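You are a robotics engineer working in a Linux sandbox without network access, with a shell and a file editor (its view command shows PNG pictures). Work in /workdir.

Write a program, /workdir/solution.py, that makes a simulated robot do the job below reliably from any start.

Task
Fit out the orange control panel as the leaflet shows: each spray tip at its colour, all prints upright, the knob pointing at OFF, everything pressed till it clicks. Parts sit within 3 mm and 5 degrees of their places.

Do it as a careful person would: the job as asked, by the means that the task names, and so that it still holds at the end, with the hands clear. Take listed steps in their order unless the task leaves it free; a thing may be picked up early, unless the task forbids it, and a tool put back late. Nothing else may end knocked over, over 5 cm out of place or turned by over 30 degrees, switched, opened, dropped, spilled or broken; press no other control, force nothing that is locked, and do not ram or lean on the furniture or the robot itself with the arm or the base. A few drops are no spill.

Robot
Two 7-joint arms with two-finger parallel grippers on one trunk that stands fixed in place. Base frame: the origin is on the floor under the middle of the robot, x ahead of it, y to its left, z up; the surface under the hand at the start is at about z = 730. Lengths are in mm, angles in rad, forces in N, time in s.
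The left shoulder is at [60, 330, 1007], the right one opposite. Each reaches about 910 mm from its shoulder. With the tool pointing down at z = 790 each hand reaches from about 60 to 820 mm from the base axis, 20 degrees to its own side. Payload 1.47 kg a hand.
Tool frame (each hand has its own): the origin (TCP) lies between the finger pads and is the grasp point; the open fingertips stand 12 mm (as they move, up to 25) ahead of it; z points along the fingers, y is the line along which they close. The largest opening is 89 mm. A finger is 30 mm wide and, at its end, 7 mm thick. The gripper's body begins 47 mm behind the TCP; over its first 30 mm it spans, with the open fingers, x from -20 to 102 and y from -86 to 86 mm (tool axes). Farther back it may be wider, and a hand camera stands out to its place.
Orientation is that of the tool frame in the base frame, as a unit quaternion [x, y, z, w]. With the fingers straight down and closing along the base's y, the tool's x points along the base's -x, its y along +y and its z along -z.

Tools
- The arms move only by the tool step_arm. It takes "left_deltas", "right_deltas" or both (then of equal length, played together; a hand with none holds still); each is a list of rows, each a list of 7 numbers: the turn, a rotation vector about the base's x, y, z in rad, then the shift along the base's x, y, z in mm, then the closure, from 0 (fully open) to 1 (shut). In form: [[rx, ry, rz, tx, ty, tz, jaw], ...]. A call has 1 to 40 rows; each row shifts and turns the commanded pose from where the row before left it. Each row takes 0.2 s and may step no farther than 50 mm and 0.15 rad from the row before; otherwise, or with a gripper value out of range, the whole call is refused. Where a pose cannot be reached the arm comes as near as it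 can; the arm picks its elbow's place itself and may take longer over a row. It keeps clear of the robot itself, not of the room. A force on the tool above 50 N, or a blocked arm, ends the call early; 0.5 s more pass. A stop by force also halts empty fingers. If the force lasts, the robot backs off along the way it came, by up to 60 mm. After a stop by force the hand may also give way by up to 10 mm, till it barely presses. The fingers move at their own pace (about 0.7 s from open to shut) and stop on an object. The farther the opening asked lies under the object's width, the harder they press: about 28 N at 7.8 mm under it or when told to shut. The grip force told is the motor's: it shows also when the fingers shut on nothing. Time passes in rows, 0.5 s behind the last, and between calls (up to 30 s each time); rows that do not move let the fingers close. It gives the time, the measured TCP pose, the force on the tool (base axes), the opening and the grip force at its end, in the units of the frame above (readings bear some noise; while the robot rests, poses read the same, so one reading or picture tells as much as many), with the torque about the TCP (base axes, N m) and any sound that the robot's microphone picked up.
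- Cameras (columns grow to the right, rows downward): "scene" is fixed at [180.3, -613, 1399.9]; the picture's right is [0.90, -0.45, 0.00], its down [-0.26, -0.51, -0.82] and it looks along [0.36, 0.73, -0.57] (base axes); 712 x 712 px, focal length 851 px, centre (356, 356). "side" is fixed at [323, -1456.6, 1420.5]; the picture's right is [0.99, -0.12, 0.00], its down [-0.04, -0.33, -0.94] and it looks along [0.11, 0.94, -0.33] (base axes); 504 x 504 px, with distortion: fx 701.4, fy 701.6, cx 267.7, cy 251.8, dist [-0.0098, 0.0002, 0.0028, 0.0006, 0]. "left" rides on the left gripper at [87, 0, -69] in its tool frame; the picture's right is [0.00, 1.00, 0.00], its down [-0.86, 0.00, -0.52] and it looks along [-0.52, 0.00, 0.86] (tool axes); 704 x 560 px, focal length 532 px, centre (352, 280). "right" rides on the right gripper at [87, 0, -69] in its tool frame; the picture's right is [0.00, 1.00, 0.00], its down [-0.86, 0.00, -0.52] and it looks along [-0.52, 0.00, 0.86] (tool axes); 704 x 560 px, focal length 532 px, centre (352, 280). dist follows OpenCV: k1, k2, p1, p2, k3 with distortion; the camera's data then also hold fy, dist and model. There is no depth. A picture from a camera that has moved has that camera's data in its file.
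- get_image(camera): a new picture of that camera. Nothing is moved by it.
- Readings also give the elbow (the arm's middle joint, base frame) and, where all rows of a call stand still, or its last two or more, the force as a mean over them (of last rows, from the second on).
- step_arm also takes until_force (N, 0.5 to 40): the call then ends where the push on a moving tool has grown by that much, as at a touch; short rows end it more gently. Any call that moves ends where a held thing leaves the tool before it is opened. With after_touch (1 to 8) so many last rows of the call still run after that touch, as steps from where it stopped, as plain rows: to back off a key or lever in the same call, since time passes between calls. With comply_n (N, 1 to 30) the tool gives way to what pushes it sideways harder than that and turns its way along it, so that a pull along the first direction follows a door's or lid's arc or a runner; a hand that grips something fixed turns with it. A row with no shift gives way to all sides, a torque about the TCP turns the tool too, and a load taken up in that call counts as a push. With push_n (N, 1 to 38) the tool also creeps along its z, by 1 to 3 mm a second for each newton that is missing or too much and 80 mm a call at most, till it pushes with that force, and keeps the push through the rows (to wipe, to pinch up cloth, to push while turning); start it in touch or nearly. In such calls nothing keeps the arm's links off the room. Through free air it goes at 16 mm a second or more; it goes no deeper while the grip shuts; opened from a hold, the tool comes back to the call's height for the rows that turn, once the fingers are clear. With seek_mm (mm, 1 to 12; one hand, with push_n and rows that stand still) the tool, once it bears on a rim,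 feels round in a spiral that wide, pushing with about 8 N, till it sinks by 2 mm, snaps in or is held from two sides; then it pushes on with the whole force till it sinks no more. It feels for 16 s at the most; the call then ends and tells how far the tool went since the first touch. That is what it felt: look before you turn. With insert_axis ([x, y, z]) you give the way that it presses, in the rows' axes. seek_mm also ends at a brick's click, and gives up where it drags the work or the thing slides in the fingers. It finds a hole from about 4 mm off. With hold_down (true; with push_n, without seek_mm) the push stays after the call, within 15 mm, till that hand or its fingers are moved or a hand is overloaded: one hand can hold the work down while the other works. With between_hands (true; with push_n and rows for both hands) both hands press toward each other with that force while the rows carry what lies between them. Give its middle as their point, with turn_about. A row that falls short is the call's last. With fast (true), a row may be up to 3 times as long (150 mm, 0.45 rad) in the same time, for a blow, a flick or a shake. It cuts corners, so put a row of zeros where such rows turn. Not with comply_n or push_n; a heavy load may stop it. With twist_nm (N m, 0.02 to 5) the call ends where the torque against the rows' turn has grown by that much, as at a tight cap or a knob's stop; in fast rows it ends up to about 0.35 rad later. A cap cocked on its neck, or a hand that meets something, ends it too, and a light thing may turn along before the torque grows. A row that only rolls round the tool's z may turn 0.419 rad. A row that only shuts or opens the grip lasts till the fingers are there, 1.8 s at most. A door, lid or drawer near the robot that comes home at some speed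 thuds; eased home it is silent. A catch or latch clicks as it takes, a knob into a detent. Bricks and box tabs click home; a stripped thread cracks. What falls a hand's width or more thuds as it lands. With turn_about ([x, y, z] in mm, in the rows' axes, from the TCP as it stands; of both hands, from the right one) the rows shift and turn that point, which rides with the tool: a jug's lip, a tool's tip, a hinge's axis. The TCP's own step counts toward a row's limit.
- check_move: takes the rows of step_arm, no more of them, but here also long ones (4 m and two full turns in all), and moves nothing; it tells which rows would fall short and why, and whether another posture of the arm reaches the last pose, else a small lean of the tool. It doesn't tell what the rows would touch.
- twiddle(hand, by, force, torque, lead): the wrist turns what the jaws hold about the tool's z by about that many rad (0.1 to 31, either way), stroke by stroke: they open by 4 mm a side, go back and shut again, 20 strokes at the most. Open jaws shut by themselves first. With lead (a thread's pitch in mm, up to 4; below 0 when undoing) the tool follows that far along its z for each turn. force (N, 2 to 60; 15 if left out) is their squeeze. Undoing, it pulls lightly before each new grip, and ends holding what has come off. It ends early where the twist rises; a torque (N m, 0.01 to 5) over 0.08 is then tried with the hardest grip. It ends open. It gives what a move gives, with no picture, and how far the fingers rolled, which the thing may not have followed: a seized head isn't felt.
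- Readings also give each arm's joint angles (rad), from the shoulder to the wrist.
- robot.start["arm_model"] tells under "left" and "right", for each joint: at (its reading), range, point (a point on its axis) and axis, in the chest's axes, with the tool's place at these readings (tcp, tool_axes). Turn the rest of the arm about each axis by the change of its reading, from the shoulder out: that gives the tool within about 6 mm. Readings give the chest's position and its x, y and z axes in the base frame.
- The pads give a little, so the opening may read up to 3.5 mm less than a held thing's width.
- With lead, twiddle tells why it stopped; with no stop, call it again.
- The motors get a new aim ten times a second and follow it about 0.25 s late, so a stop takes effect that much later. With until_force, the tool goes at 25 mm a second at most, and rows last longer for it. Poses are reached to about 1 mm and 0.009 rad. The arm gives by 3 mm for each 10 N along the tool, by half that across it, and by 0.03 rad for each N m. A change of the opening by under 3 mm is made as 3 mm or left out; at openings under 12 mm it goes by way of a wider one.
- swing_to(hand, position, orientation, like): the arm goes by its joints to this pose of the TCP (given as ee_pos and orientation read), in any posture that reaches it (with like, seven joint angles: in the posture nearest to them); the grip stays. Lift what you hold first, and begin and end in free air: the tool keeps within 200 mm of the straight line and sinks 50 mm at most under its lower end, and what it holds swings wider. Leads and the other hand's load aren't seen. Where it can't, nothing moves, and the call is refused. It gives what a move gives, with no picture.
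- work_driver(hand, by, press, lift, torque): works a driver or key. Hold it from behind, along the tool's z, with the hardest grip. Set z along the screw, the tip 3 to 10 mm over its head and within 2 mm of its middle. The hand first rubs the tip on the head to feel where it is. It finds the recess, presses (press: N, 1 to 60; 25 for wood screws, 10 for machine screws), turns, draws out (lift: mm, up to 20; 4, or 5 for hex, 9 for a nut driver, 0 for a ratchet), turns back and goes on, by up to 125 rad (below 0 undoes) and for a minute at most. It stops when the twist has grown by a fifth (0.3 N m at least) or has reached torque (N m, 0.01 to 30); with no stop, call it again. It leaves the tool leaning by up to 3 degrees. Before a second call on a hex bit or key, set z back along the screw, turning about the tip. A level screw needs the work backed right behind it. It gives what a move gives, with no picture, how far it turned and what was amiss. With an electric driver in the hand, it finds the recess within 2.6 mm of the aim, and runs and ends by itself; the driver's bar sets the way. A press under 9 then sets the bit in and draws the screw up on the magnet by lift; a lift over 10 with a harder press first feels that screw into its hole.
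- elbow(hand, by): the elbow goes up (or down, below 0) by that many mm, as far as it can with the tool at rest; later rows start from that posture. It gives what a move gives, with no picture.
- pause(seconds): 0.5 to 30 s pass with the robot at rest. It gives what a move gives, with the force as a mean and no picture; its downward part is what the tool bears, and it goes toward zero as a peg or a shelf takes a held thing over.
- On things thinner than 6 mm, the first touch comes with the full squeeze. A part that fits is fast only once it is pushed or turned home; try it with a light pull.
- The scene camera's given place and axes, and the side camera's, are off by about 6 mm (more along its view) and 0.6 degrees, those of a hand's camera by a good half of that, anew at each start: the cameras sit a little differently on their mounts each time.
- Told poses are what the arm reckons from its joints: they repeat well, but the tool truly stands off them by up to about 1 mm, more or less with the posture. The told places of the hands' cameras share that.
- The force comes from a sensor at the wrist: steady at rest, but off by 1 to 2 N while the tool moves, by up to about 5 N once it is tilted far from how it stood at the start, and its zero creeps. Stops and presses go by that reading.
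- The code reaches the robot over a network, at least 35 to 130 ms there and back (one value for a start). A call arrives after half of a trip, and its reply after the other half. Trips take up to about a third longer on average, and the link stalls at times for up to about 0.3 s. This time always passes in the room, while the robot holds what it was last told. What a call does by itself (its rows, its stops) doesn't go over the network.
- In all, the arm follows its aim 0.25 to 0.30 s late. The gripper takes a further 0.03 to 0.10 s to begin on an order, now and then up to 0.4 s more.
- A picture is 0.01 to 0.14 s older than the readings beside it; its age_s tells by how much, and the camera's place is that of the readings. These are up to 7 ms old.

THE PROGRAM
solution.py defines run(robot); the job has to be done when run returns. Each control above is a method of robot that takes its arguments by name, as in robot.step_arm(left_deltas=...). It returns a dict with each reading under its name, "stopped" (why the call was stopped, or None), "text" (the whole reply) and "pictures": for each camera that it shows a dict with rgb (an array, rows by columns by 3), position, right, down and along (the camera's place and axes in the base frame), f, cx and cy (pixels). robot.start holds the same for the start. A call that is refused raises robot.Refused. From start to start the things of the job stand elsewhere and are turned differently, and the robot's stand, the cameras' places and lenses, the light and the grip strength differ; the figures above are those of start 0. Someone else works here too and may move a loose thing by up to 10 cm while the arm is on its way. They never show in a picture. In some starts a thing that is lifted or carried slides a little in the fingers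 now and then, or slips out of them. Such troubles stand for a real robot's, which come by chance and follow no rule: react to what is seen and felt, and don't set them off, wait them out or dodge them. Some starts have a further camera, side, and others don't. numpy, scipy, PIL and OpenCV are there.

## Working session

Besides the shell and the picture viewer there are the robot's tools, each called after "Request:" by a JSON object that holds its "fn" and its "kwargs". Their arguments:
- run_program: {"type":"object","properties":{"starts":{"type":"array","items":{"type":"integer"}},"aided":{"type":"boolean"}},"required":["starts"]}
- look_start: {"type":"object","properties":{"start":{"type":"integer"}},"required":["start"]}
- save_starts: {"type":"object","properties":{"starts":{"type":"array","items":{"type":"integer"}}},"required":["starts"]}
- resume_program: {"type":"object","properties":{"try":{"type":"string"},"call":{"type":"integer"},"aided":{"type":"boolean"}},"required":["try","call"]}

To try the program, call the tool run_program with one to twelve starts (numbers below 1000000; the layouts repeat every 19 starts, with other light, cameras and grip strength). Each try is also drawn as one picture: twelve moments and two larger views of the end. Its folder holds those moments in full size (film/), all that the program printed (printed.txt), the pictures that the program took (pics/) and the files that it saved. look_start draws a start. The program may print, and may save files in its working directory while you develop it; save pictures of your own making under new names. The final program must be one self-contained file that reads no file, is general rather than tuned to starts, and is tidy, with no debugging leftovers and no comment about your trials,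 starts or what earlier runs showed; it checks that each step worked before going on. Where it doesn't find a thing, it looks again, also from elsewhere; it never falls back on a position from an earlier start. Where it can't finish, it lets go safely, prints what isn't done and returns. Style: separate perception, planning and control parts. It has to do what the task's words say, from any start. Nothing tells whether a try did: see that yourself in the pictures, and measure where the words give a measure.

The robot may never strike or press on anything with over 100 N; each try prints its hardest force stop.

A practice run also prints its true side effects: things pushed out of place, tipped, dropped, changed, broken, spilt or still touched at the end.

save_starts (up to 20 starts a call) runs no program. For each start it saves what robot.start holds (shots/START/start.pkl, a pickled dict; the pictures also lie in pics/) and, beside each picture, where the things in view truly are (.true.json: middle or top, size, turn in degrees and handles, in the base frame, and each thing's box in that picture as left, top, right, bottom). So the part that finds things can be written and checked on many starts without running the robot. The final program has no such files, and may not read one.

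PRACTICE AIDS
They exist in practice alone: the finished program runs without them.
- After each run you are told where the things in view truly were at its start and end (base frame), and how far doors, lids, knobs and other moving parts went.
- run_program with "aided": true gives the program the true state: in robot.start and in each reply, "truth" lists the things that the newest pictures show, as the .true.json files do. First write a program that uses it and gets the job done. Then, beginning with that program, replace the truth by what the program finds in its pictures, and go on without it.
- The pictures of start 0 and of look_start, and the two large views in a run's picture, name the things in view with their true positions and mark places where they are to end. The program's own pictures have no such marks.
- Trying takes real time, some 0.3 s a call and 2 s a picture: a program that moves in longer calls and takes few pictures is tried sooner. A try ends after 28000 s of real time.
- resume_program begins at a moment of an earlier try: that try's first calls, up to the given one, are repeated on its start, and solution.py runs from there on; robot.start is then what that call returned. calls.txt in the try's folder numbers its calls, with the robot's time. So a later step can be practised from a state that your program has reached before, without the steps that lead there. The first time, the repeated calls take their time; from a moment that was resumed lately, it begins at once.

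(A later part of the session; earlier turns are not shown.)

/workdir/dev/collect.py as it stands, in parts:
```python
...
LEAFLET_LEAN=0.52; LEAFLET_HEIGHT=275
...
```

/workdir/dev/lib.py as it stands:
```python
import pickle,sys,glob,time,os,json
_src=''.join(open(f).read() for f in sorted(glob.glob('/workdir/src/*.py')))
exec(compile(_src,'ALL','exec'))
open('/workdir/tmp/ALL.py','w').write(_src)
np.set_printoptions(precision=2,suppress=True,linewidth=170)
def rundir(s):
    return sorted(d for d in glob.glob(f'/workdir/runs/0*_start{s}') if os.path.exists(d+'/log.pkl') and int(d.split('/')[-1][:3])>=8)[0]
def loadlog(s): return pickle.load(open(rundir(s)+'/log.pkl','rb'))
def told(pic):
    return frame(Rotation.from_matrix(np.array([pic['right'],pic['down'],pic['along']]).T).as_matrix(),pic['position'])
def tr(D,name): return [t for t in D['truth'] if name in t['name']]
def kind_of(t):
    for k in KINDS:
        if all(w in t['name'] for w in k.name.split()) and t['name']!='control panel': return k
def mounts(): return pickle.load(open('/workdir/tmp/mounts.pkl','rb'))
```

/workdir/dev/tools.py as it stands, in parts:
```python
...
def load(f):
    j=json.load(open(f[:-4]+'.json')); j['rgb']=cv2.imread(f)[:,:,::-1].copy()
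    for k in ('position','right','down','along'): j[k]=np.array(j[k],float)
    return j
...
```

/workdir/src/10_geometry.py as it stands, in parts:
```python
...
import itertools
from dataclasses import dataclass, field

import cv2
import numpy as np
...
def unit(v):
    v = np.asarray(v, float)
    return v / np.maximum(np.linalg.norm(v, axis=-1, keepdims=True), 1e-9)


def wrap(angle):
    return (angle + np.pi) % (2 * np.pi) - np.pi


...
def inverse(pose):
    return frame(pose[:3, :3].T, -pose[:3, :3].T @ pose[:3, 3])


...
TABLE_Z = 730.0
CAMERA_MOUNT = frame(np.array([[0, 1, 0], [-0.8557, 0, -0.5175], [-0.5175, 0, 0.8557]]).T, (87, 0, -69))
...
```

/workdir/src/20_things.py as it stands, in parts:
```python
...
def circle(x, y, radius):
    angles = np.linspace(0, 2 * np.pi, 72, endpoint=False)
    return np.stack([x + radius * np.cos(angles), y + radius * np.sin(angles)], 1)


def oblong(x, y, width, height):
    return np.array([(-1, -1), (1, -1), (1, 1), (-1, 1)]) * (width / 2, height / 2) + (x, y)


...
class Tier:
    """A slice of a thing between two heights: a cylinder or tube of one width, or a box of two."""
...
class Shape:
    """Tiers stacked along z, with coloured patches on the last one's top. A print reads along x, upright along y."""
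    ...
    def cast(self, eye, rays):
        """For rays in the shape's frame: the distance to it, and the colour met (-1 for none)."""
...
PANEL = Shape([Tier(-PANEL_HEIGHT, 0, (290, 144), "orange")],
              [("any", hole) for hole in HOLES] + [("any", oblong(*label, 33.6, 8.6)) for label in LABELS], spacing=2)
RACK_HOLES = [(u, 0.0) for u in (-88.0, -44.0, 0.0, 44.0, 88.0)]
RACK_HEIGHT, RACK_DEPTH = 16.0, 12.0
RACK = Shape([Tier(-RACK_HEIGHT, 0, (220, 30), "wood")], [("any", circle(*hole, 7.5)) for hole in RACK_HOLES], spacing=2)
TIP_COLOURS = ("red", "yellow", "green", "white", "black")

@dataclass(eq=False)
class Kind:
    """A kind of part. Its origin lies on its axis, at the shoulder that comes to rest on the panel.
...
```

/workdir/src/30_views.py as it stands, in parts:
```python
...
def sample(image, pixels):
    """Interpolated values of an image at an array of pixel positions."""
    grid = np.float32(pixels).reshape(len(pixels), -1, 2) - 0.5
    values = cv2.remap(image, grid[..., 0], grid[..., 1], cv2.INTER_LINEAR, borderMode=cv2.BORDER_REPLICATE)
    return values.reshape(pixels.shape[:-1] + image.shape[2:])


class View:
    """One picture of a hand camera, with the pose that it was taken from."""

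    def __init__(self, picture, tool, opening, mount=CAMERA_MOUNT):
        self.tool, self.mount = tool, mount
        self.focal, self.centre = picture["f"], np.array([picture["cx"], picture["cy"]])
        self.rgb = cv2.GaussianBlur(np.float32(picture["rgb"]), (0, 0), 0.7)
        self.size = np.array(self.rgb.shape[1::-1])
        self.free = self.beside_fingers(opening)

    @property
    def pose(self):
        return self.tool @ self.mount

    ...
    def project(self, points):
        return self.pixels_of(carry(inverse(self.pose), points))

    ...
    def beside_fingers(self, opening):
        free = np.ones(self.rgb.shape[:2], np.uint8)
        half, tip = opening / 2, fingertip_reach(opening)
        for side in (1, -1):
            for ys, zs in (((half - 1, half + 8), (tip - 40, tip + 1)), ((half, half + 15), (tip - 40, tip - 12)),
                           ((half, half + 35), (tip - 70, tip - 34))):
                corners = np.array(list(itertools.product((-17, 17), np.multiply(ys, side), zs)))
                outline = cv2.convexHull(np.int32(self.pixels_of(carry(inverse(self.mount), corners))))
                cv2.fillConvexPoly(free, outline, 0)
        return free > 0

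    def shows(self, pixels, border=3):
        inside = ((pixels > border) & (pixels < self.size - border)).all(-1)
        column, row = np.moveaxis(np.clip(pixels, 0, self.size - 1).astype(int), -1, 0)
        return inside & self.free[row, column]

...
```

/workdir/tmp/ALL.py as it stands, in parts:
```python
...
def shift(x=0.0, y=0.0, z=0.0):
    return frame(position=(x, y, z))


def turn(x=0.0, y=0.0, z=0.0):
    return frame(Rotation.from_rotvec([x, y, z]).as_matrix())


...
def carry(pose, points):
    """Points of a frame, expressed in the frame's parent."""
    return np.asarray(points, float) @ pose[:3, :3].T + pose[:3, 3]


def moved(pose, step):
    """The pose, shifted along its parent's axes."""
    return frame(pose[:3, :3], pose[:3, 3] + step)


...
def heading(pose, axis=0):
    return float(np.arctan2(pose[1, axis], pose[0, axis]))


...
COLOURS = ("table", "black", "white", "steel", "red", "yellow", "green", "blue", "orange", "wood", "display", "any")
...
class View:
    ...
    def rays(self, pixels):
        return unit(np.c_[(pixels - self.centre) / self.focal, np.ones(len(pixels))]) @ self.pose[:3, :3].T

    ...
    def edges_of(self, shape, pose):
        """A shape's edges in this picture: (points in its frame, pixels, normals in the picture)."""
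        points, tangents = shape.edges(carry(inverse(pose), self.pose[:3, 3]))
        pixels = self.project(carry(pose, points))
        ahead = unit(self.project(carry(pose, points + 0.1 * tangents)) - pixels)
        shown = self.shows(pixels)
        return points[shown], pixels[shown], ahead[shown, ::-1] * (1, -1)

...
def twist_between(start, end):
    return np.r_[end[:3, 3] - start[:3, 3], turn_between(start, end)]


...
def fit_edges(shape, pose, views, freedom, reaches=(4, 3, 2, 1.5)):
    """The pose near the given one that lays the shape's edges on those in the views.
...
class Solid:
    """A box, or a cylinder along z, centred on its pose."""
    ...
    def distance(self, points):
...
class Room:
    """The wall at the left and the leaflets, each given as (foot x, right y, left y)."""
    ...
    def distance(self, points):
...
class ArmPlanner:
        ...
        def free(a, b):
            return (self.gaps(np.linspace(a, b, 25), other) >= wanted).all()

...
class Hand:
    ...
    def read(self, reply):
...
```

```bash
cd /workdir; python - <<'EOF'
s=open('src/30_views.py').read()
s=s.replace('''class View:
    """One picture of a hand camera, with the pose that it was taken from."""

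    def __init__(self, picture, tool, opening, mount=CAMERA_MOUNT):
        self.tool, self.mount = tool, mount
        self.focal''','''def soft_step(value, width):
    return 0.5 + 0.5 * np.tanh(value / width)


def tones_of(rgb):
    """Lightness and two colour differences, all on a log scale."""
    red, green, blue = np.moveaxis(np.log(rgb + 8), -1, 0)
    return np.stack([(red + green + blue) / 3, red - green, green - blue], -1)


@dataclass
class Camera:
    """What has been learnt about a hand camera: its place on the hand, and the tint that it gives the grey table."""
    mount: np.ndarray = field(default_factory=CAMERA_MOUNT.copy)
    tint: np.ndarray = field(default_factory=lambda: np.zeros(3, np.float32))


class View:
    """One picture of a hand camera, with the pose that it was taken from."""

    HUES = {"red": (6, 17, 0.55), "orange": (39, 14, 0.7), "wood": (57, 14, 0.3), "yellow": (80, 14, 0.6),
            "green": (138, 25, 0.35), "blue": (-116, 25, 0.3), "display": (111, 25, 0.09)}

    def __init__(self, picture, tool, opening, camera):
        self.tool, self.camera = tool, camera
        self.focal''')
s=s.replace("return self.tool @ self.mount","return self.tool @ self.camera.mount").replace("inverse(self.mount)","inverse(self.camera.mount)")
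s=s.replace('''    def shows(self, pixels''','''    @cached_property
    def tones(self):
        return tones_of(self.rgb) - self.camera.tint

    @cached_property
    def lightness(self):
        """Lightness against that of the table round about, which takes out soft shadows."""
        small = self.tones[5::10, 5::10]
        grey = self.free[5::10, 5::10] & (np.hypot(small[..., 1], small[..., 2]) < 0.07)
        grey |= not grey.any()
        nearest = ndimage.distance_transform_edt(~grey, return_distances=False, return_indices=True)
        span = int(np.clip(11 * self.focal / (self.pose[2, 3] - TABLE_Z), 13, 41)) | 1
        table = ndimage.median_filter(small[..., 0][tuple(nearest)], span, mode="reflect")
        return self.tones[..., 0] - cv2.resize(cv2.GaussianBlur(table, (0, 0), 1.5), tuple(self.size))

    @cached_property
    def colours(self):
        """How well each pixel goes with each of the COLOURS, from 0 to 255."""
        first, second = self.tones[..., 1], self.tones[..., 2]
        hue, strength = np.arctan2(second, first), np.hypot(first, second)
        maps = {name: np.exp(-(wrap(hue - np.radians(mid)) / np.radians(width)) ** 4) * soft_step(strength - least, least / 3)
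                for name, (mid, width, least) in self.HUES.items()}
        maps["display"] *= soft_step(0.4 - strength, 0.1)
        maps["steel"] = soft_step(0.35 - strength, 0.15)
        maps["black"] = soft_step(-0.42 - self.lightness, 0.22) * soft_step(0.45 - strength, 0.2)
        maps["white"] = soft_step(self.lightness - 0.22, 0.2) * soft_step(0.24 - strength, 0.08)
        maps["table"] = soft_step(0.11 - strength, 0.04) * (1 - maps["black"]) * (1 - maps["white"])
        maps["any"] = 1 - np.maximum(maps["orange"], maps["wood"])
        return np.uint8(255 * np.array([maps[name] for name in COLOURS]))

    @cached_property
    def grain(self):
        """Edge strength (0 to 1) times the cosine and sine of twice the edge's direction."""
        scale = 8 * (self.rgb.mean(2, keepdims=True) + 25)
        across, down = (cv2.Sobel(self.rgb, cv2.CV_32F, *order) / scale for order in ((1, 0), (0, 1)))
        xx, yy, xy = (cv2.GaussianBlur(part.sum(2), (0, 0), 0.8) for part in (across ** 2, down ** 2, across * down))
        return np.dstack([xx - yy, 2 * xy]) / (xx + yy + 0.06 ** 2)[..., None]

    def shows(self, pixels''')
open('src/30_views.py','w').write(s)
s=open('src/10_geometry.py').read()
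s=s.replace("from dataclasses import dataclass, field\n","from dataclasses import dataclass, field\nfrom functools import cached_property\n")
open('src/10_geometry.py','w').write(s)
EOF
cat > src/33_mosaic.py <<'EOF'


def learn_tint(camera, views):
    """Most of what the views show of the bench is bare grey table."""
    points = MAP_POINTS[::3, ::3].reshape(-1, 3)
    points = points[(points[:, 0] < 720) & (points[:, 1] < 450)]
    tones = []
    for view in views:
        pixels = view.project(points)
        tones.append(tones_of(sample(view.rgb, pixels[None])[0, view.shows(pixels)]))
    tints = np.vstack(tones)[:, 1:]
    tint = np.median(tints[np.abs(tints).max(1) < 0.35], 0)
    camera.tint[1:] = np.median(tints[np.linalg.norm(tints - tint, axis=1) < 0.08], 0)


MAP_STEP = 2.0
MAP_X, MAP_Y = np.arange(220, 920, MAP_STEP), np.arange(-400, 680, MAP_STEP)
MAP_POINTS = np.stack(np.meshgrid(MAP_X, MAP_Y, [TABLE_Z], indexing="ij"), -1)[:, :, 0]


def top_view(views, layer, height=0.0):
    """A map of the bench at a height, averaged from each view's layer; steep views count most."""
    points = MAP_POINTS + (0, 0, height)
    total, weights = 0.0, 1e-6
    for view in views:
        pixels = view.project(points)
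        weight = view.shows(pixels) * unit(view.pose[:3, 3] - points)[..., 2] ** 6
        total = total + (sample(np.float32(layer(view)), pixels).T * weight.T).T
        weights = weights + weight
    return (total.T / weights.T).T


def colour_layer(name):
    return lambda view: view.colours[COLOURS.index(name)] / 255
EOF
cat >> dev/lib.py <<'EOF'
def loadviews(s,tags=('survey',),calibrated=True):
    D=loadlog(s); cams={h:Camera() for h in ('left','right')}
    if calibrated:
        C=mounts()
        for h in cams: cams[h].mount=C[s,h][0]
    V=[View(l['pic'],l['pose'],l['opening'],cams[l['hand']]) for l in D['log'] if l['tag'] in tags]
    for c in cams.values(): learn_tint(c,[v for v in V if v.camera is c])
    return D,V,cams
def show(m): return np.ascontiguousarray(m[::-1,::-1])
EOF
cat > tmp/a9.py <<'EOF'
exec(open('dev/lib.py').read())
rows=[]
for s in map(int,sys.argv[1:]):
    D,V,cams=loadviews(s); t=time.time()
    a=top_view(V,lambda v:v.rgb)[...,::-1]
    b=np.dstack([top_view(V,colour_layer(n)) for n in ('black','table','white')])*255
    c=np.dstack([top_view(V,colour_layer(n),h) for n,h in (('wood',16),('yellow',0),('orange',34))])*255
    rows.append(np.hstack([show(m) for m in (a,b,c)])); print(time.time()-t)
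cv2.imwrite('tmp/m1.jpg',np.vstack(rows).clip(0,255))
EOF
python tmp/a9.py 0 5 7 13
```

```text
3.884890556335449
3.841163396835327
3.8782811164855957
3.8760921955108643[ WARN:0@15.943] global loadsave.cpp:1063 imwrite_ Unsupported depth image for selected encoder is fallbacked to CV_8U.
```

View /workdir/tmp/m1.jpg

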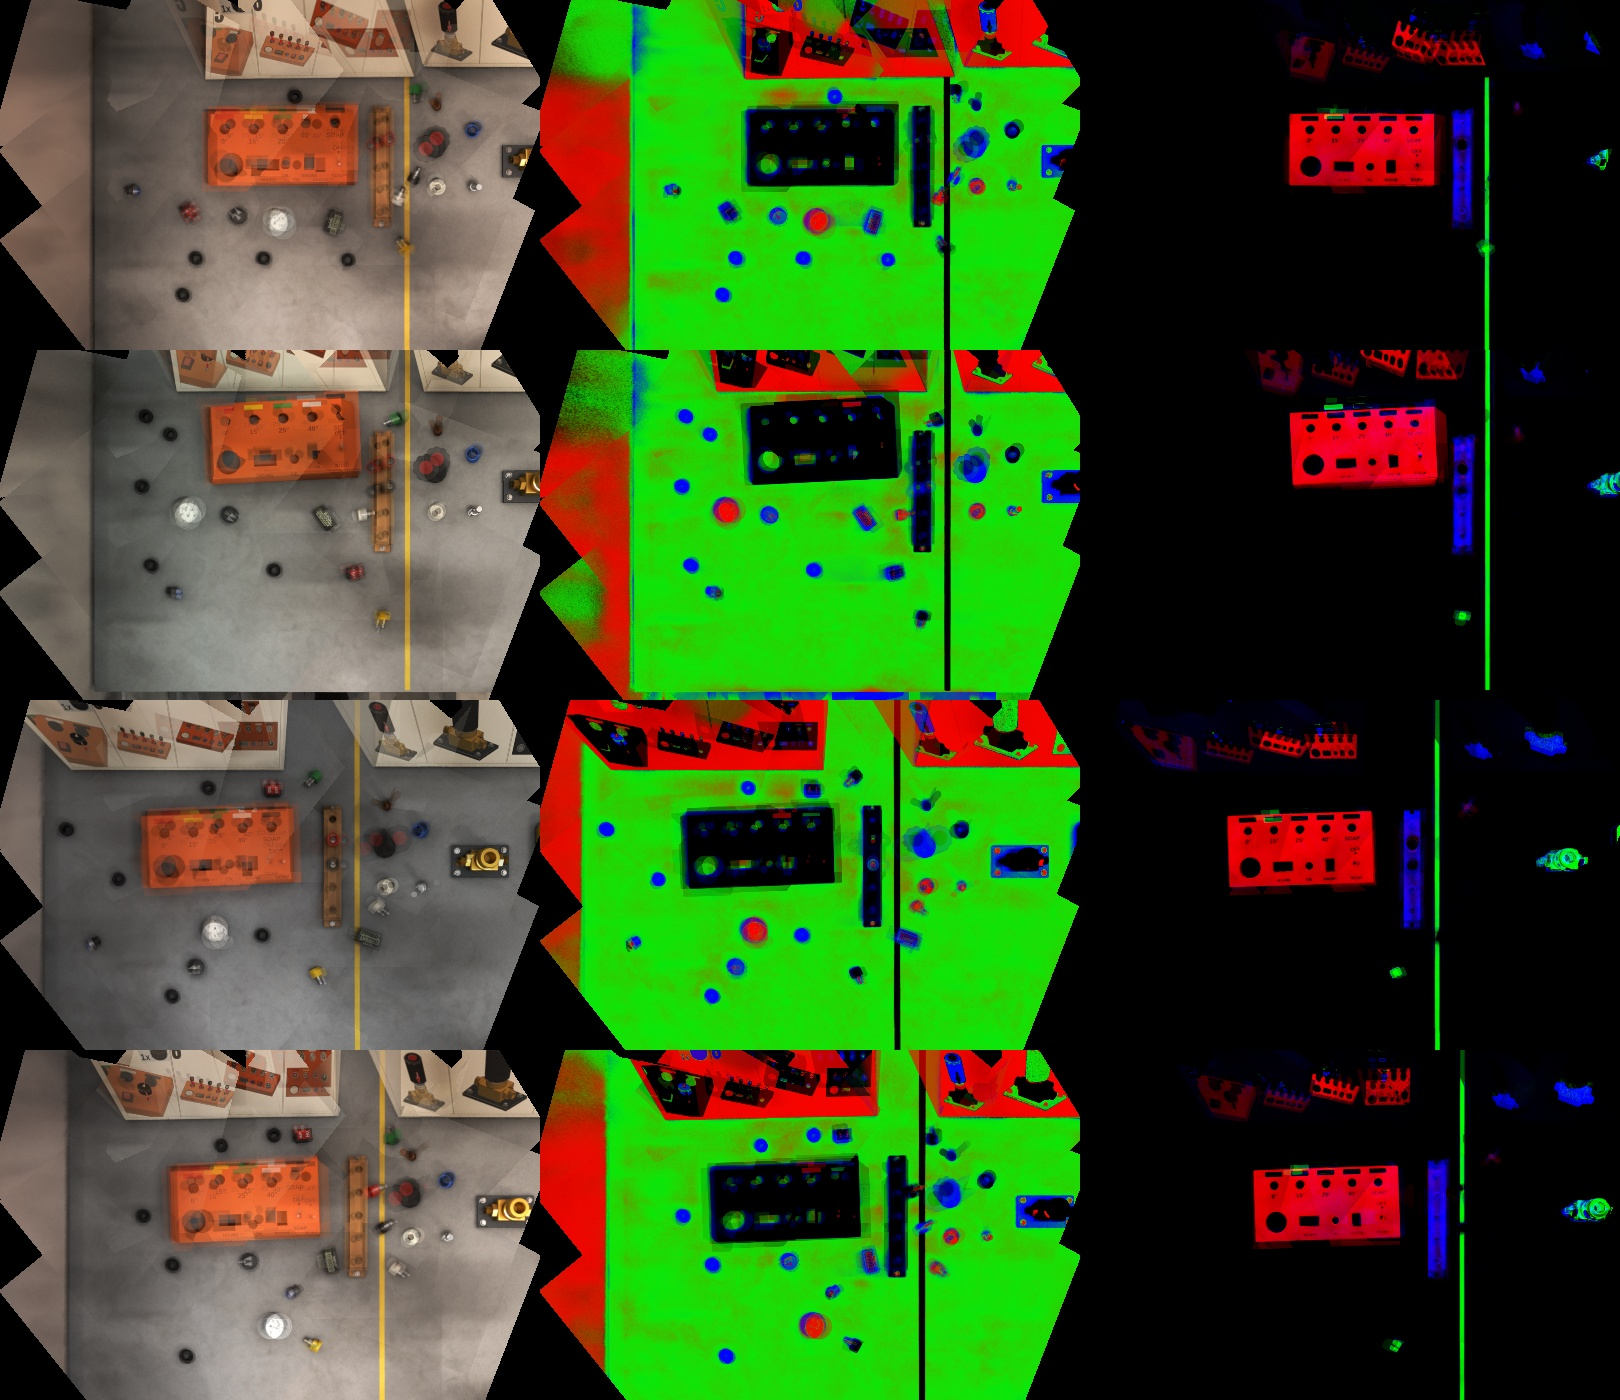

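```bash
cd /workdir; cat > src/34_search.py <<'EOF'


def grid_of(radius, step):
    """Level shifts that fill a circle."""
    marks = np.arange(-np.floor(radius / step), np.floor(radius / step) + 1) * step
    return np.array([(x, y, 0.0) for x in marks for y in marks if np.hypot(x, y) <= radius + 1e-6])


def likeness(shape, pose, view, shifts):
    """For each shift of the pose: how well the picture bears out the shape's edges and colours, from 0 to 1."""
    _, pixels, normals = view.edges_of(shape, pose)
    if len(pixels) < 20:
        return np.zeros(len(shifts))
    moves = (view.project(pose[:3, 3] + shifts) - view.project(pose[:3, 3]))[:, None]
    low, high = pixels.min(0), pixels.max(0)
    few = slice(None, None, len(pixels) // 150 + 1)
    doubled = np.c_[normals[few, 0] ** 2 - normals[few, 1] ** 2, 2 * normals[few].prod(1)]
    edges = (sample(view.grain, pixels[few] + moves) * doubled).sum(-1).clip(0).mean(1)

    cells = np.stack(np.meshgrid(*np.linspace(1.15 * low - 0.15 * high, 1.15 * high - 0.15 * low, 26).T), -1)
    local = inverse(pose)
    colours = shape.cast(carry(local, view.pose[:3, 3]), view.rays(cells.reshape(-1, 2)) @ local[:3, :3].T)[1]
    colours, shown = colours.reshape(cells.shape[:2]), view.shows(cells)

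    def agreement(colour, where):
        column, row = np.moveaxis(np.clip(cells[where & shown] + moves, 0, view.size - 1).astype(int), -1, 0)
        return view.colours[colour, row, column].mean(1) / 255 if column.size else np.full(len(shifts), 0.5)

    inside = [agreement(colour, colours == colour) for colour in range(len(COLOURS)) if (colours == colour).sum() >= 5]
    near, nearby = (cv2.dilate(np.uint8(colours >= 0), np.ones((k, k), np.uint8)) > 0 for k in (3, 7))
    around = 1 - (shape.head.colour != "steel") * agreement(COLOURS.index(shape.head.colour), nearby & ~near)
    return edges * np.exp(np.mean(np.log(np.array(inside or [0.0]) + 0.03), 0)) * np.sqrt(around)


def views_on(views, point, radius, most=3):
    """The views that show a ball best: whole, near and from above."""
    def merit(view):
        way = view.pose[:3, 3] - point
        ring = view.project(point) + circle(0, 0, radius * view.focal / np.linalg.norm(way))[::6]
        return view.shows(ring).mean() ** 6 * unit(way)[2] ** 2 / np.linalg.norm(way) * (way @ view.pose[:3, 2] < 0)
    ranked = sorted(views, key=merit, reverse=True)
    return [view for view in ranked[:most] if merit(view) > max(0.3 * merit(ranked[0]), 1e-4)]


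@dataclass(eq=False)
class Sighting:
    kind: Kind
    pose: np.ndarray
    score: float


def best_fit(shape, guesses, views, reach, freedom):
    """The best of the guessed poses, each moved by up to `reach`, fitted to the edges: (pose, score)."""
    shifts = grid_of(reach, np.clip(reach / 6, 0.8, 1.5))
    found = []
    for guess in guesses:
        scores = sum(likeness(shape, guess, view, shifts) for view in views)
        found.append((scores.max(), moved(guess, shifts[scores.argmax()])))
    fitted = []
    for _, pose in sorted(found, key=lambda entry: -entry[0])[:3]:
        pose = fit_edges(shape, pose, views, freedom, (3, 2, 1.5)).pose
        fitted.append((pose, float(np.mean([likeness(shape, pose, view, grid_of(0.7, 0.7)).max() for view in views]))))
    return max(fitted, key=lambda entry: entry[1])


def find_slab(shape, views, height, colour):
    """A large oblong thing of one colour, such as the panel or the rack: (pose, score)."""
    share = np.float32(top_view(views, colour_layer(colour), height))
    length, width = shape.head.width
    marks = np.arange(-length / 2 - 30, length / 2 + 31, MAP_STEP)
    offsets = np.stack(np.meshgrid(marks, marks, [0], indexing="ij"), -1)[:, :, 0]
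    best = (-np.inf, None)
    for yaw in np.radians(np.arange(0, 180, 2)):
        beyond = (np.abs(carry(turn(z=-yaw), offsets)[..., :2]) - (length / 2, width / 2)).max(-1)
        kernel = np.float32((beyond < 0) / (beyond < 0).sum() - 0.5 * (np.abs(beyond - 6) < 6) / (np.abs(beyond - 6) < 6).sum())
        response = cv2.filter2D(share, -1, kernel, borderType=cv2.BORDER_CONSTANT)
        if response.max() > best[0]:
            spot = MAP_POINTS[np.unravel_index(response.argmax(), response.shape)]
            best = (response.max(), moved(turn(z=yaw), spot + (0, 0, height)))
    guesses = [best[1] @ turn(z=flip + yaw) for flip in (0, np.pi) for yaw in np.radians((-1.5, 0, 1.5))]
    fits = [best_fit(shape, guesses, [view], 10, (5, 5, 0.5, 0.003, 0.003, 0.03))
            for view in views_on(views, best[1][:3, 3], 60)]
    return max(fits, key=lambda entry: entry[1], default=(best[1], 0.0))


def find_room(views):
    """The wall's foot and the leaflets' feet are long straight edges on the table: (wall y, leaflets)."""
    tones = top_view(views, lambda view: np.dstack([view.lightness, 3 * view.tones[..., 1:]]))
    seen = top_view(views, lambda view: view.free) > 0.5
    steps = np.linalg.norm(tones[:, 4:] - tones[:, :-4], axis=2) * (seen[:, 4:] & seen[:, :-4])
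    line = np.median(steps[(MAP_X > 280) & (MAP_X < 700)], 0) * (MAP_Y[2:-2] > 420)
    wall_y = MAP_Y[2:-2][np.argmax(line > 0.8 * line.max())] if line.max() > 0.08 else None

    paper = ndimage.uniform_filter1d(top_view(views, colour_layer("white")), 3, axis=0)
    rise = (np.roll(paper, -2, 0) - np.roll(paper, 2, 0) - 0.3) * seen * ((MAP_X > 600) & (MAP_X < 900))[:, None]
    leaflets, cells = [], round(LEAFLET_WIDTH / MAP_STEP)
    for _ in range(3):
        runs = np.cumsum(rise, 1)
        runs[:, cells:] -= runs[:, :-cells].copy()
        row, column = np.unravel_index(runs.argmax(), runs.shape)
        if runs.max() < 15:
            break
        leaflets.append((MAP_X[row] - 2, MAP_Y[column] - LEAFLET_WIDTH - 5, MAP_Y[column] + 5))
        rise[:, max(0, column - cells):column + 1] = -0.3
    return wall_y, leaflets


def cue_spots(kind, views, allowed, most):
    """Places on the map where the kind's telltale colour stands out."""
    colour, height, radius = kind.cue
    share = np.float32(top_view(views, colour_layer(colour), kind.cue_height))
    inner, outer = (cv2.GaussianBlur(share, (0, 0), factor * radius / MAP_STEP) for factor in (0.55, 1.6))
    response = (inner - outer) * allowed
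    peaks = np.argwhere((response == ndimage.maximum_filter(response, 9)) & (response > 0.04))
    return [MAP_POINTS[tuple(peak)] for peak in sorted(peaks, key=lambda peak: -response[tuple(peak)])[:most]]


def guesses_at(kind, rests, spot):
    """Poses of the kind, in each rest and heading, that put its telltale colour over the spot."""
    poses = []
    for rest in rests:
        any_turn = abs(rest[2, 2]) > 0.99 and kind.shape.head.is_round and kind is not KNOB
        for yaw in [0.0] if any_turn else np.arange(0, 2 * np.pi, np.pi / 12):
            pose = turn(z=yaw) @ rest
            poses.append(moved(pose, spot - carry(pose, (0, 0, kind.cue[1])) * (1, 1, 0)))
    return poses


ON_TABLE = (3, 3, 0.5, 0.01, 0.01, 0.15)


def sight_at(kind, guesses, views, reach):
    centre = carry(guesses[0], (0, 0, kind.cue[1]))
    chosen = views_on(views, centre, kind.shape.radius + 6)
    return Sighting(kind, *best_fit(kind.shape, guesses, chosen, reach, ON_TABLE)) if chosen else None


def find_parts(kinds, views, allowed, rack):
    """Every likely sighting of the kinds, best first, none two in one place."""
    sightings = []
    for kind in kinds:
        for spot in cue_spots(kind, views, allowed, 14 if kind.cue[0] == "black" else 4):
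            sightings.append(sight_at(kind, guesses_at(kind, kind.rests, spot), views, 6))
        if rack is not None and kind in TIPS.values():
            sightings += [sight_at(kind, [rack @ shift(*hole, -RACK_DEPTH - kind.shape.low)], views, 3) for hole in RACK_HOLES]
    kept = []
    for sighting in sorted(filter(None, sightings), key=lambda entry: -entry.score):
        if all(np.linalg.norm(middle_of(sighting) - middle_of(other)) > 17 for other in kept):
            kept.append(sighting)
    return kept


def middle_of(thing):
    shape = thing.kind.shape
    return carry(thing.pose, (0, 0, (shape.low + shape.high) / 2))
EOF
python - <<'EOF'
s=open('/workdir/src/20_things.py').read()
a=s.index('@dataclass(eq=False)\nclass Kind')
s=s[:a]+'''LEAFLET_WIDTH, LEAFLET_HEIGHT, LEAFLET_LEAN = 420.0, 275.0, 0.52


@dataclass(eq=False)
class Kind:
    """A kind of part. Its origin lies on its axis, at the shoulder that comes to rest on the panel.

    `cue` is a patch of colour that gives it away: (colour, height on its axis, radius).
    """
    name: str
    shape: Shape
    cue: tuple
    count: int = 1
    has_print: bool = False
    lies: bool = False

    @property
    def standing(self):
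        return shift(z=-self.shape.low)

    @property
    def lying(self):
        return shift(z=self.shape.head.width[0] / 2) @ turn(y=np.pi / 2)

    @property
    def rests(self):
        return [self.lying if self.lies else self.standing]

    @property
    def cue_height(self):
        return carry(self.rests[0], (0, 0, self.cue[1]))[2]


GROMMET = Kind("grommet", Shape([Tier(-7, 0, (18,), "black", 12.1), Tier(0, 7.6, (26,), "black", 12.1)]),
               ("black", 4, 13), count=5)
GAUGE = Kind("gauge", Shape([Tier(-16, 0, (42,), "black"), Tier(0, 10.8, (49.6,), "steel")],
                            [("white", circle(0, 0, 23.1))]), ("white", 11, 23), has_print=True)
METER = Kind("meter", Shape([Tier(-16, 0, (40, 20), "black"), Tier(0, 8.7, (45.8, 25.8), "black")],
                            [("display", oblong(0, 2.5, 36.3, 11.3))]), ("display", 9, 13), has_print=True)
ROCKER = Kind("rocker", Shape([Tier(-16, 0, (18, 26), "black"), Tier(0, 7.7, (23.8, 31.8), "black"),
                               Tier(7.7, 10.5, (16, 24), "red")]), ("red", 10, 11), has_print=True)
INDICATOR = Kind("indicator", Shape([Tier(-14, 0, (16,), "black"), Tier(0, 7.8, (22,), "steel"),
                                     Tier(7.8, 10.7, (15,), "blue")]), ("blue", 10, 6), lies=True)
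KNOB = Kind("knob", Shape([Tier(0, 18.1, (31.3,), "black")], [("white", np.array([(-4, 0), (4, 0), (0, 15.0)]))]),
            ("black", 12, 16), has_print=True)
TIPS = {colour: Kind(f"{colour} tip", Shape([Tier(-17.8, 0, (11.5,), "steel"), Tier(0, 11, (14.3,), "steel"),
                                             Tier(0, 14.9, (21.9,), colour, 14.3)]), (colour, 8, 10), lies=True)
        for colour in TIP_COLOURS}
KINDS = [GROMMET, METER, GAUGE, ROCKER, INDICATOR, KNOB, *TIPS.values()]
'''
s=s.replace('''

LEAFLET_WIDTH''','''
LEAFLET_WIDTH''')
open('/workdir/src/20_things.py','w').write(s)
EOF
cat > tmp/b1.py <<'EOF'
exec(open('dev/lib.py').read())
TR=pickle.load(open('tmp/truth.pkl','rb'))
for s in map(int,sys.argv[1:]):
    D,V,cams=loadviews(s,calibrated=False); t=time.time()
    P,ps=find_slab(PANEL,V,34,'orange'); e=twist_between(TR[s][0][1],P)
    C=mounts()
    for h in cams: cams[h].mount=C[s,h][0]
    R,rs=find_slab(RACK,V,16,'wood'); wall,leaf=find_room(V)
    print(s,'panel %.2f'%ps,e[[0,1,5]],'rack %.2f'%rs,R[:3,3].round(1),round(np.degrees(heading(R)),1),wall,np.array(leaf).tolist(),'%.0fs'%(time.time()-t))
    room=Room(wall,leaf)
    allowed=(room.distance(MAP_POINTS)>8)&(Solid(P,(145,72,99)).distance(MAP_POINTS)>5)
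    S=find_parts(KINDS,V,allowed,R); line=''; false=[]
    used=set()
    for n,p in TR[s][1:]:
        k=[k for k in KINDS if k.name==n][0]; m=middle_of(Sighting(k,p,0))
        c=[x for x in S if x.kind is k and np.linalg.norm(middle_of(x)-m)<5]
        if not c: line+=f' MISSED({n},{m.round()})'; continue
        used.add(id(c[0])); ang=np.degrees(np.arccos(np.clip(c[0].pose[:3,2]@p[:3,2],-1,1)))
        line+=' %s%d'%(n[:2],100*c[0].score)+('(%d°)'%ang if ang>5 else '')
    print('   ',line,'| false',[(x.kind.name,round(x.score,2),middle_of(x)[:2].round().tolist()) for x in S if id(x) not in used][:2],'%.0fs'%(time.time()-t),flush=True)
EOF
export OMP_NUM_THREADS=1; (python tmp/b1.py 0 1 2 3 4 5 6 7 8 > tmp/o1.txt 2>&1 & python tmp/b1.py 9 10 11 12 13 14 15 16 17 18 > tmp/o2.txt 2>&1; wait); cat tmp/o1.txt tmp/o2.txt
```

```text
0 panel 0.80 [-0.73 -1.93  0.  ] rack 0.36 [585.1 -84.7 746.1] 1.4 496.0 [[762.0, -155.0, 275.0], [784.0, -593.0, -163.0]] 5s
     gr77 re53 gr75 ye49 gr64 gr49 gr73 wh56 gr74 bl48 ga82 me59 in39(179°) ro53 kn61 | false [('black tip', 0.35, [611.0, -210.0]), ('black tip', 0.34, [626.0, -350.0])] 16s
1 panel 0.79 [ 2.33 -0.81  0.  ] rack 0.27 [565.2 -35.1 746. ] -178.7 546.0 [[784.0, -539.0, -109.0]] 5s
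     gr71 MISSED(red tip,[629. -35. 750.]) gr71 ye61 gr66 MISSED(green tip,[673. -35. 750.]) gr64 wh53 gr74 bl45 ga81 me60 in41 ro50 kn63 | false [('black tip', 0.44, [561.0, -301.0]), ('yellow tip', 0.36, [576.0, -315.0])] 16s
2 panel 0.82 [-2.39 -0.78  0.01] rack 0.47 [635.6 -84.6 746.1] 1.4 496.0 [[832.0, -77.0, 353.0], [834.0, -593.0, -163.0]] 5s
     gr75 re54 gr75 ye61 gr68 gr54 gr66 wh70 gr71 bl65 ga81 me67 in50 ro53 kn39 | false [('black tip', 0.34, [610.0, -350.0]), ('black tip', 0.34, [611.0, -371.0])] 15s
3 panel 0.86 [ 3.16 -2.09 -0.  ] rack 0.47 [585.1 -86.4 745.9] -0.0 496.0 [[784.0, -593.0, -163.0], [778.0, -61.0, 369.0]] 6s
     gr79 re54 gr80 ye59 gr68 gr52 gr59 wh78 gr71 bl49 ga80 me58 in49 ro53 kn60 | false [('black tip', 0.35, [626.0, -351.0]), ('black tip', 0.31, [602.0, -198.0])] 17s
4 panel 0.84 [-0.47 -0.71 -0.01] rack 0.51 [633.6 -36.4 745.8] -0.1 546.0 [[834.0, -543.0, -113.0], [824.0, -147.0, 283.0]] 6s
     gr68 re49 gr77 ye63 gr69 gr57 gr69 wh55 gr65 bl62 ga83 me69 in43 ro55 kn58 | false [('black tip', 0.39, [609.0, -355.0]), ('black tip', 0.35, [609.0, -336.0])] 17s
5 panel 0.85 [-0.32  0.46 -0.  ] rack 0.49 [639.8 -84.6 746.4] -0.0 496.0 [[834.0, -99.0, 331.0], [834.0, -595.0, -165.0]] 6s
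     gr73 re46 gr61 ye59 gr69 gr54 gr64 wh51 gr74 bl57 ga86 me67 in42(179°) ro58 kn62 | false [('black tip', 0.37, [609.0, -375.0]), ('black tip', 0.36, [609.0, -351.0])] 14s
6 panel 0.84 [-1.16 -0.65 -0.01] rack 0.39 [584.8 -86.9 746. ] 0.0 496.0 [[784.0, -97.0, 333.0], [784.0, -593.0, -163.0]] 5s
     gr65 re53 gr73 ye57 gr67 gr52 gr73 wh54 gr72 bl51 ga82 me54 in53 ro55 kn61 | false [('black tip', 0.34, [616.0, -334.0]), ('red tip', 0.32, [713.0, 234.0])] 15s
7 panel 0.85 [-3.78 -0.93  0.  ] rack 0.34 [584.4  16.3 745.9] 0.1 594.0 [[778.0, 109.0, 539.0], [784.0, -491.0, -61.0]] 5s
     gr74 re54 gr74 ye63 gr70 gr58 gr71 wh55 gr74 bl64 ga86 me64 in48 ro58 kn63 | false [('yellow tip', 0.43, [576.0, -300.0]), ('black tip', 0.3, [561.0, -251.0])] 15s
8 panel 0.75 [ 6.46  1.01 -0.  ] rack 0.46 [635.  -35.2 746.1] -179.8 544.0 [[822.0, -15.0, 415.0], [834.0, -541.0, -111.0]] 5s
     gr77 re51 gr72 ye56 gr72 gr51 gr75 wh54 gr77 bl59 ga91 me50 in47 ro54 kn50 | false [('black tip', 0.35, [609.0, -354.0]), ('black tip', 0.34, [609.0, -336.0])] 13s
9 panel 0.82 [-2.53 -4.56 -0.01] rack 0.51 [635.6 -85.7 746. ] 1.3 496.0 [[834.0, -595.0, -165.0], [826.0, -191.0, 239.0]] 6s
     gr79 re54 gr78 ye58 gr73 gr46 gr71 wh55 gr67 bl40 ga79 me61 in44 ro58 kn57 | false [('black tip', 0.35, [609.0, -369.0]), ('black tip', 0.26, [675.0, -198.0])] 16s
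10 panel 0.77 [ 0.04 -1.52  0.  ] rack 0.37 [584.6 -83.5 746.5] -179.9 496.0 [[782.0, -97.0, 333.0], [784.0, -593.0, -163.0]] 5s
     gr75 re53 gr77 ye58 gr77 gr44 gr70 wh54 gr74 bl54 ga67 me58 in33(174°) ro51 kn59 | false [('black tip', 0.35, [626.0, -351.0]), ('black tip', 0.32, [573.0, -334.0])] 15s
11 panel 0.86 [-1.28  1.2  -0.01] rack 0.43 [584.3 -86.3 745.9] -0.1 496.0 [[784.0, -99.0, 331.0], [784.0, -593.0, -163.0]] 5s
     gr74 re54 gr75 ye50 gr81 gr57 gr75 wh61 gr72 bl38 ga84 me66 in45(177°) ro58 kn64 | false [('black tip', 0.35, [625.0, -350.0]), ('black tip', 0.31, [604.0, -201.0])] 16s
12 panel 0.85 [-2.54 -0.7   0.01] rack 0.43 [634.4 -36.4 746.1] -180.0 546.0 [[834.0, -47.0, 383.0], [834.0, -543.0, -113.0]] 6s
     gr75 re51 gr75 ye52 gr77 MISSED(green tip,[764. -38. 741.]) gr72 wh76 gr73 bl48 ga76 me60 in45 ro57 kn58 | false [('green tip', 0.34, [770.0, -39.0]), ('black tip', 0.33, [609.0, -355.0])] 16s
13 panel 0.82 [-4.99 -3.53 -0.01] rack 0.38 [585.  -35.6 746. ] 0.0 546.0 [[782.0, -543.0, -113.0], [782.0, -75.0, 355.0]] 6s
     gr73 re52 gr72 ye49 gr74 gr46 gr78 wh50 gr67 bl48 ga78 me48 in48 ro57 kn61 | false [('black tip', 0.43, [561.0, -301.0]), ('black tip', 0.32, [625.0, -300.0])] 17s
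14 panel 0.86 [ 4.45 -0.92 -0.  ] rack 0.41 [586.2 -83.9 746.5] 179.9 496.0 [[784.0, -81.0, 349.0], [784.0, -595.0, -165.0]] 6s
     gr66 re50 gr76 ye61 gr69 gr57 gr72 wh51 gr73 bl66 ga85 me66 in43 ro58 kn54 | false [('white tip', 0.39, [925.0, 359.0]), ('black tip', 0.33, [616.0, -335.0])] 15s
15 panel 0.83 [-3.55 -1.42 -0.  ] rack 0.44 [585.4 -85.4 746.1] -179.2 496.0 [[780.0, -95.0, 335.0], [784.0, -593.0, -163.0]] 5s
     gr78 re61 gr65 ye65 gr73 gr49 gr70 wh77 gr70 bl38 ga83 me69 in44 ro50 kn57 | false [('black tip', 0.36, [626.0, -351.0]), ('black tip', 0.27, [610.0, -328.0])] 15s
16 panel 0.86 [-2.18  0.69  0.  ] rack 0.38 [585.5 -82.3 746.2] -180.0 496.0 [[782.0, -101.0, 329.0], [784.0, -593.0, -163.0]] 5s
     gr61 re53 gr74 ye58 gr71 gr47 gr68 wh72 gr77 bl71 ga79 me70 in40 ro54 kn57 | false [('black tip', 0.34, [626.0, -350.0]), ('white tip', 0.33, [385.0, 128.0])] 14s
17 panel 0.88 [-1.28 -0.23 -0.01] rack 0.35 [584.6 -36.  745.9] -0.1 546.0 [[782.0, -543.0, -113.0], [770.0, -143.0, 287.0]] 5s
     gr76 re54 gr75 ye57 gr72 gr48 gr72 wh76 gr80 bl64 ga86 me70 in52 ro59 kn57 | false [('black tip', 0.44, [561.0, -301.0]), ('yellow tip', 0.36, [575.0, -316.0])] 14s
18 panel 0.87 [2.9  2.46 0.  ] rack 0.42 [584.3 -86.5 745.9] -0.2 496.0 [[780.0, -93.0, 337.0], [782.0, -593.0, -163.0]] 5s
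     gr77 re56 gr71 ye59 gr72 gr48 gr70 wh78 gr78 bl38(5°) ga82 me53 in57 ro57 kn61 | false [('black tip', 0.33, [615.0, -335.0]), ('yellow tip', 0.33, [574.0, -367.0])] 14s
```

```bash
cd /workdir; ls src dev; cat > tmp/b2.py <<'EOF'
exec(open('dev/lib.py').read())
TR=pickle.load(open('tmp/truth.pkl','rb'))
def ortho(v,P,xr,yr,sc):
    xs,ys=np.meshgrid(np.arange(*xr,1/sc),np.arange(yr[1],yr[0],-1/sc))
    return sample(v.rgb,v.project(carry(P,np.stack([xs,ys,0*xs],-1))))[...,::-1].clip(0,255).astype(np.uint8).copy()
rows=[]
for s,c in ((9,(635,-85)),(13,(585,-35)),(1,(585,-35))):
    D,V,cams=loadviews(s); P=shift(*c,746)
    v=views_on(V,P[:3,3],100)[0]; im=ortho(v,P,(-140,140),(-25,25),4)
    for x in range(-140,140,10): cv2.line(im,((x+140)*4,0),((x+140)*4,10 if x%50 else 25),(0,255,0),1)
    for y in range(-20,25,5): cv2.line(im,(0,(25-y)*4),(15,(25-y)*4),(0,255,0),1)
    rows.append(im); print(v.pose[:3,3]-P[:3,3])
m=cv2.resize(show(top_view(V,lambda v:v.rgb)[...,::-1]).astype(np.uint8),(560,363))
ims=[]
for s in (0,5,10,11):
    D,V,cams=loadviews(s); p=[p for n,p in TR[s] if n=='indicator'][0]; v=views_on(V,p[:3,3],20)[0]
    ims.append(ortho(v,shift(*p[:3,3])@turn(z=heading(p,2)),(-28,28),(-18,18),5))
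m2=np.vstack([np.hstack(ims[:2]),np.hstack(ims[2:])]); rows.append(np.hstack([m[:360],m2]))
cv2.imwrite('tmp/m1.jpg',np.vstack(rows))
EOF
python tmp/b2.py
```

```text
dev:
base.py
collect.py
kin0.py
lib.py
t16.py
tools.py

src:
10_geometry.py
20_things.py
30_views.py
32_calib.py
33_mosaic.py
34_search.py
40_kinematics.py
45_room.py
60_control.py
[   4.7  -175.83  310.76]
[-101.73   64.02  331.36]
[-103.99   64.04  328.74]
```

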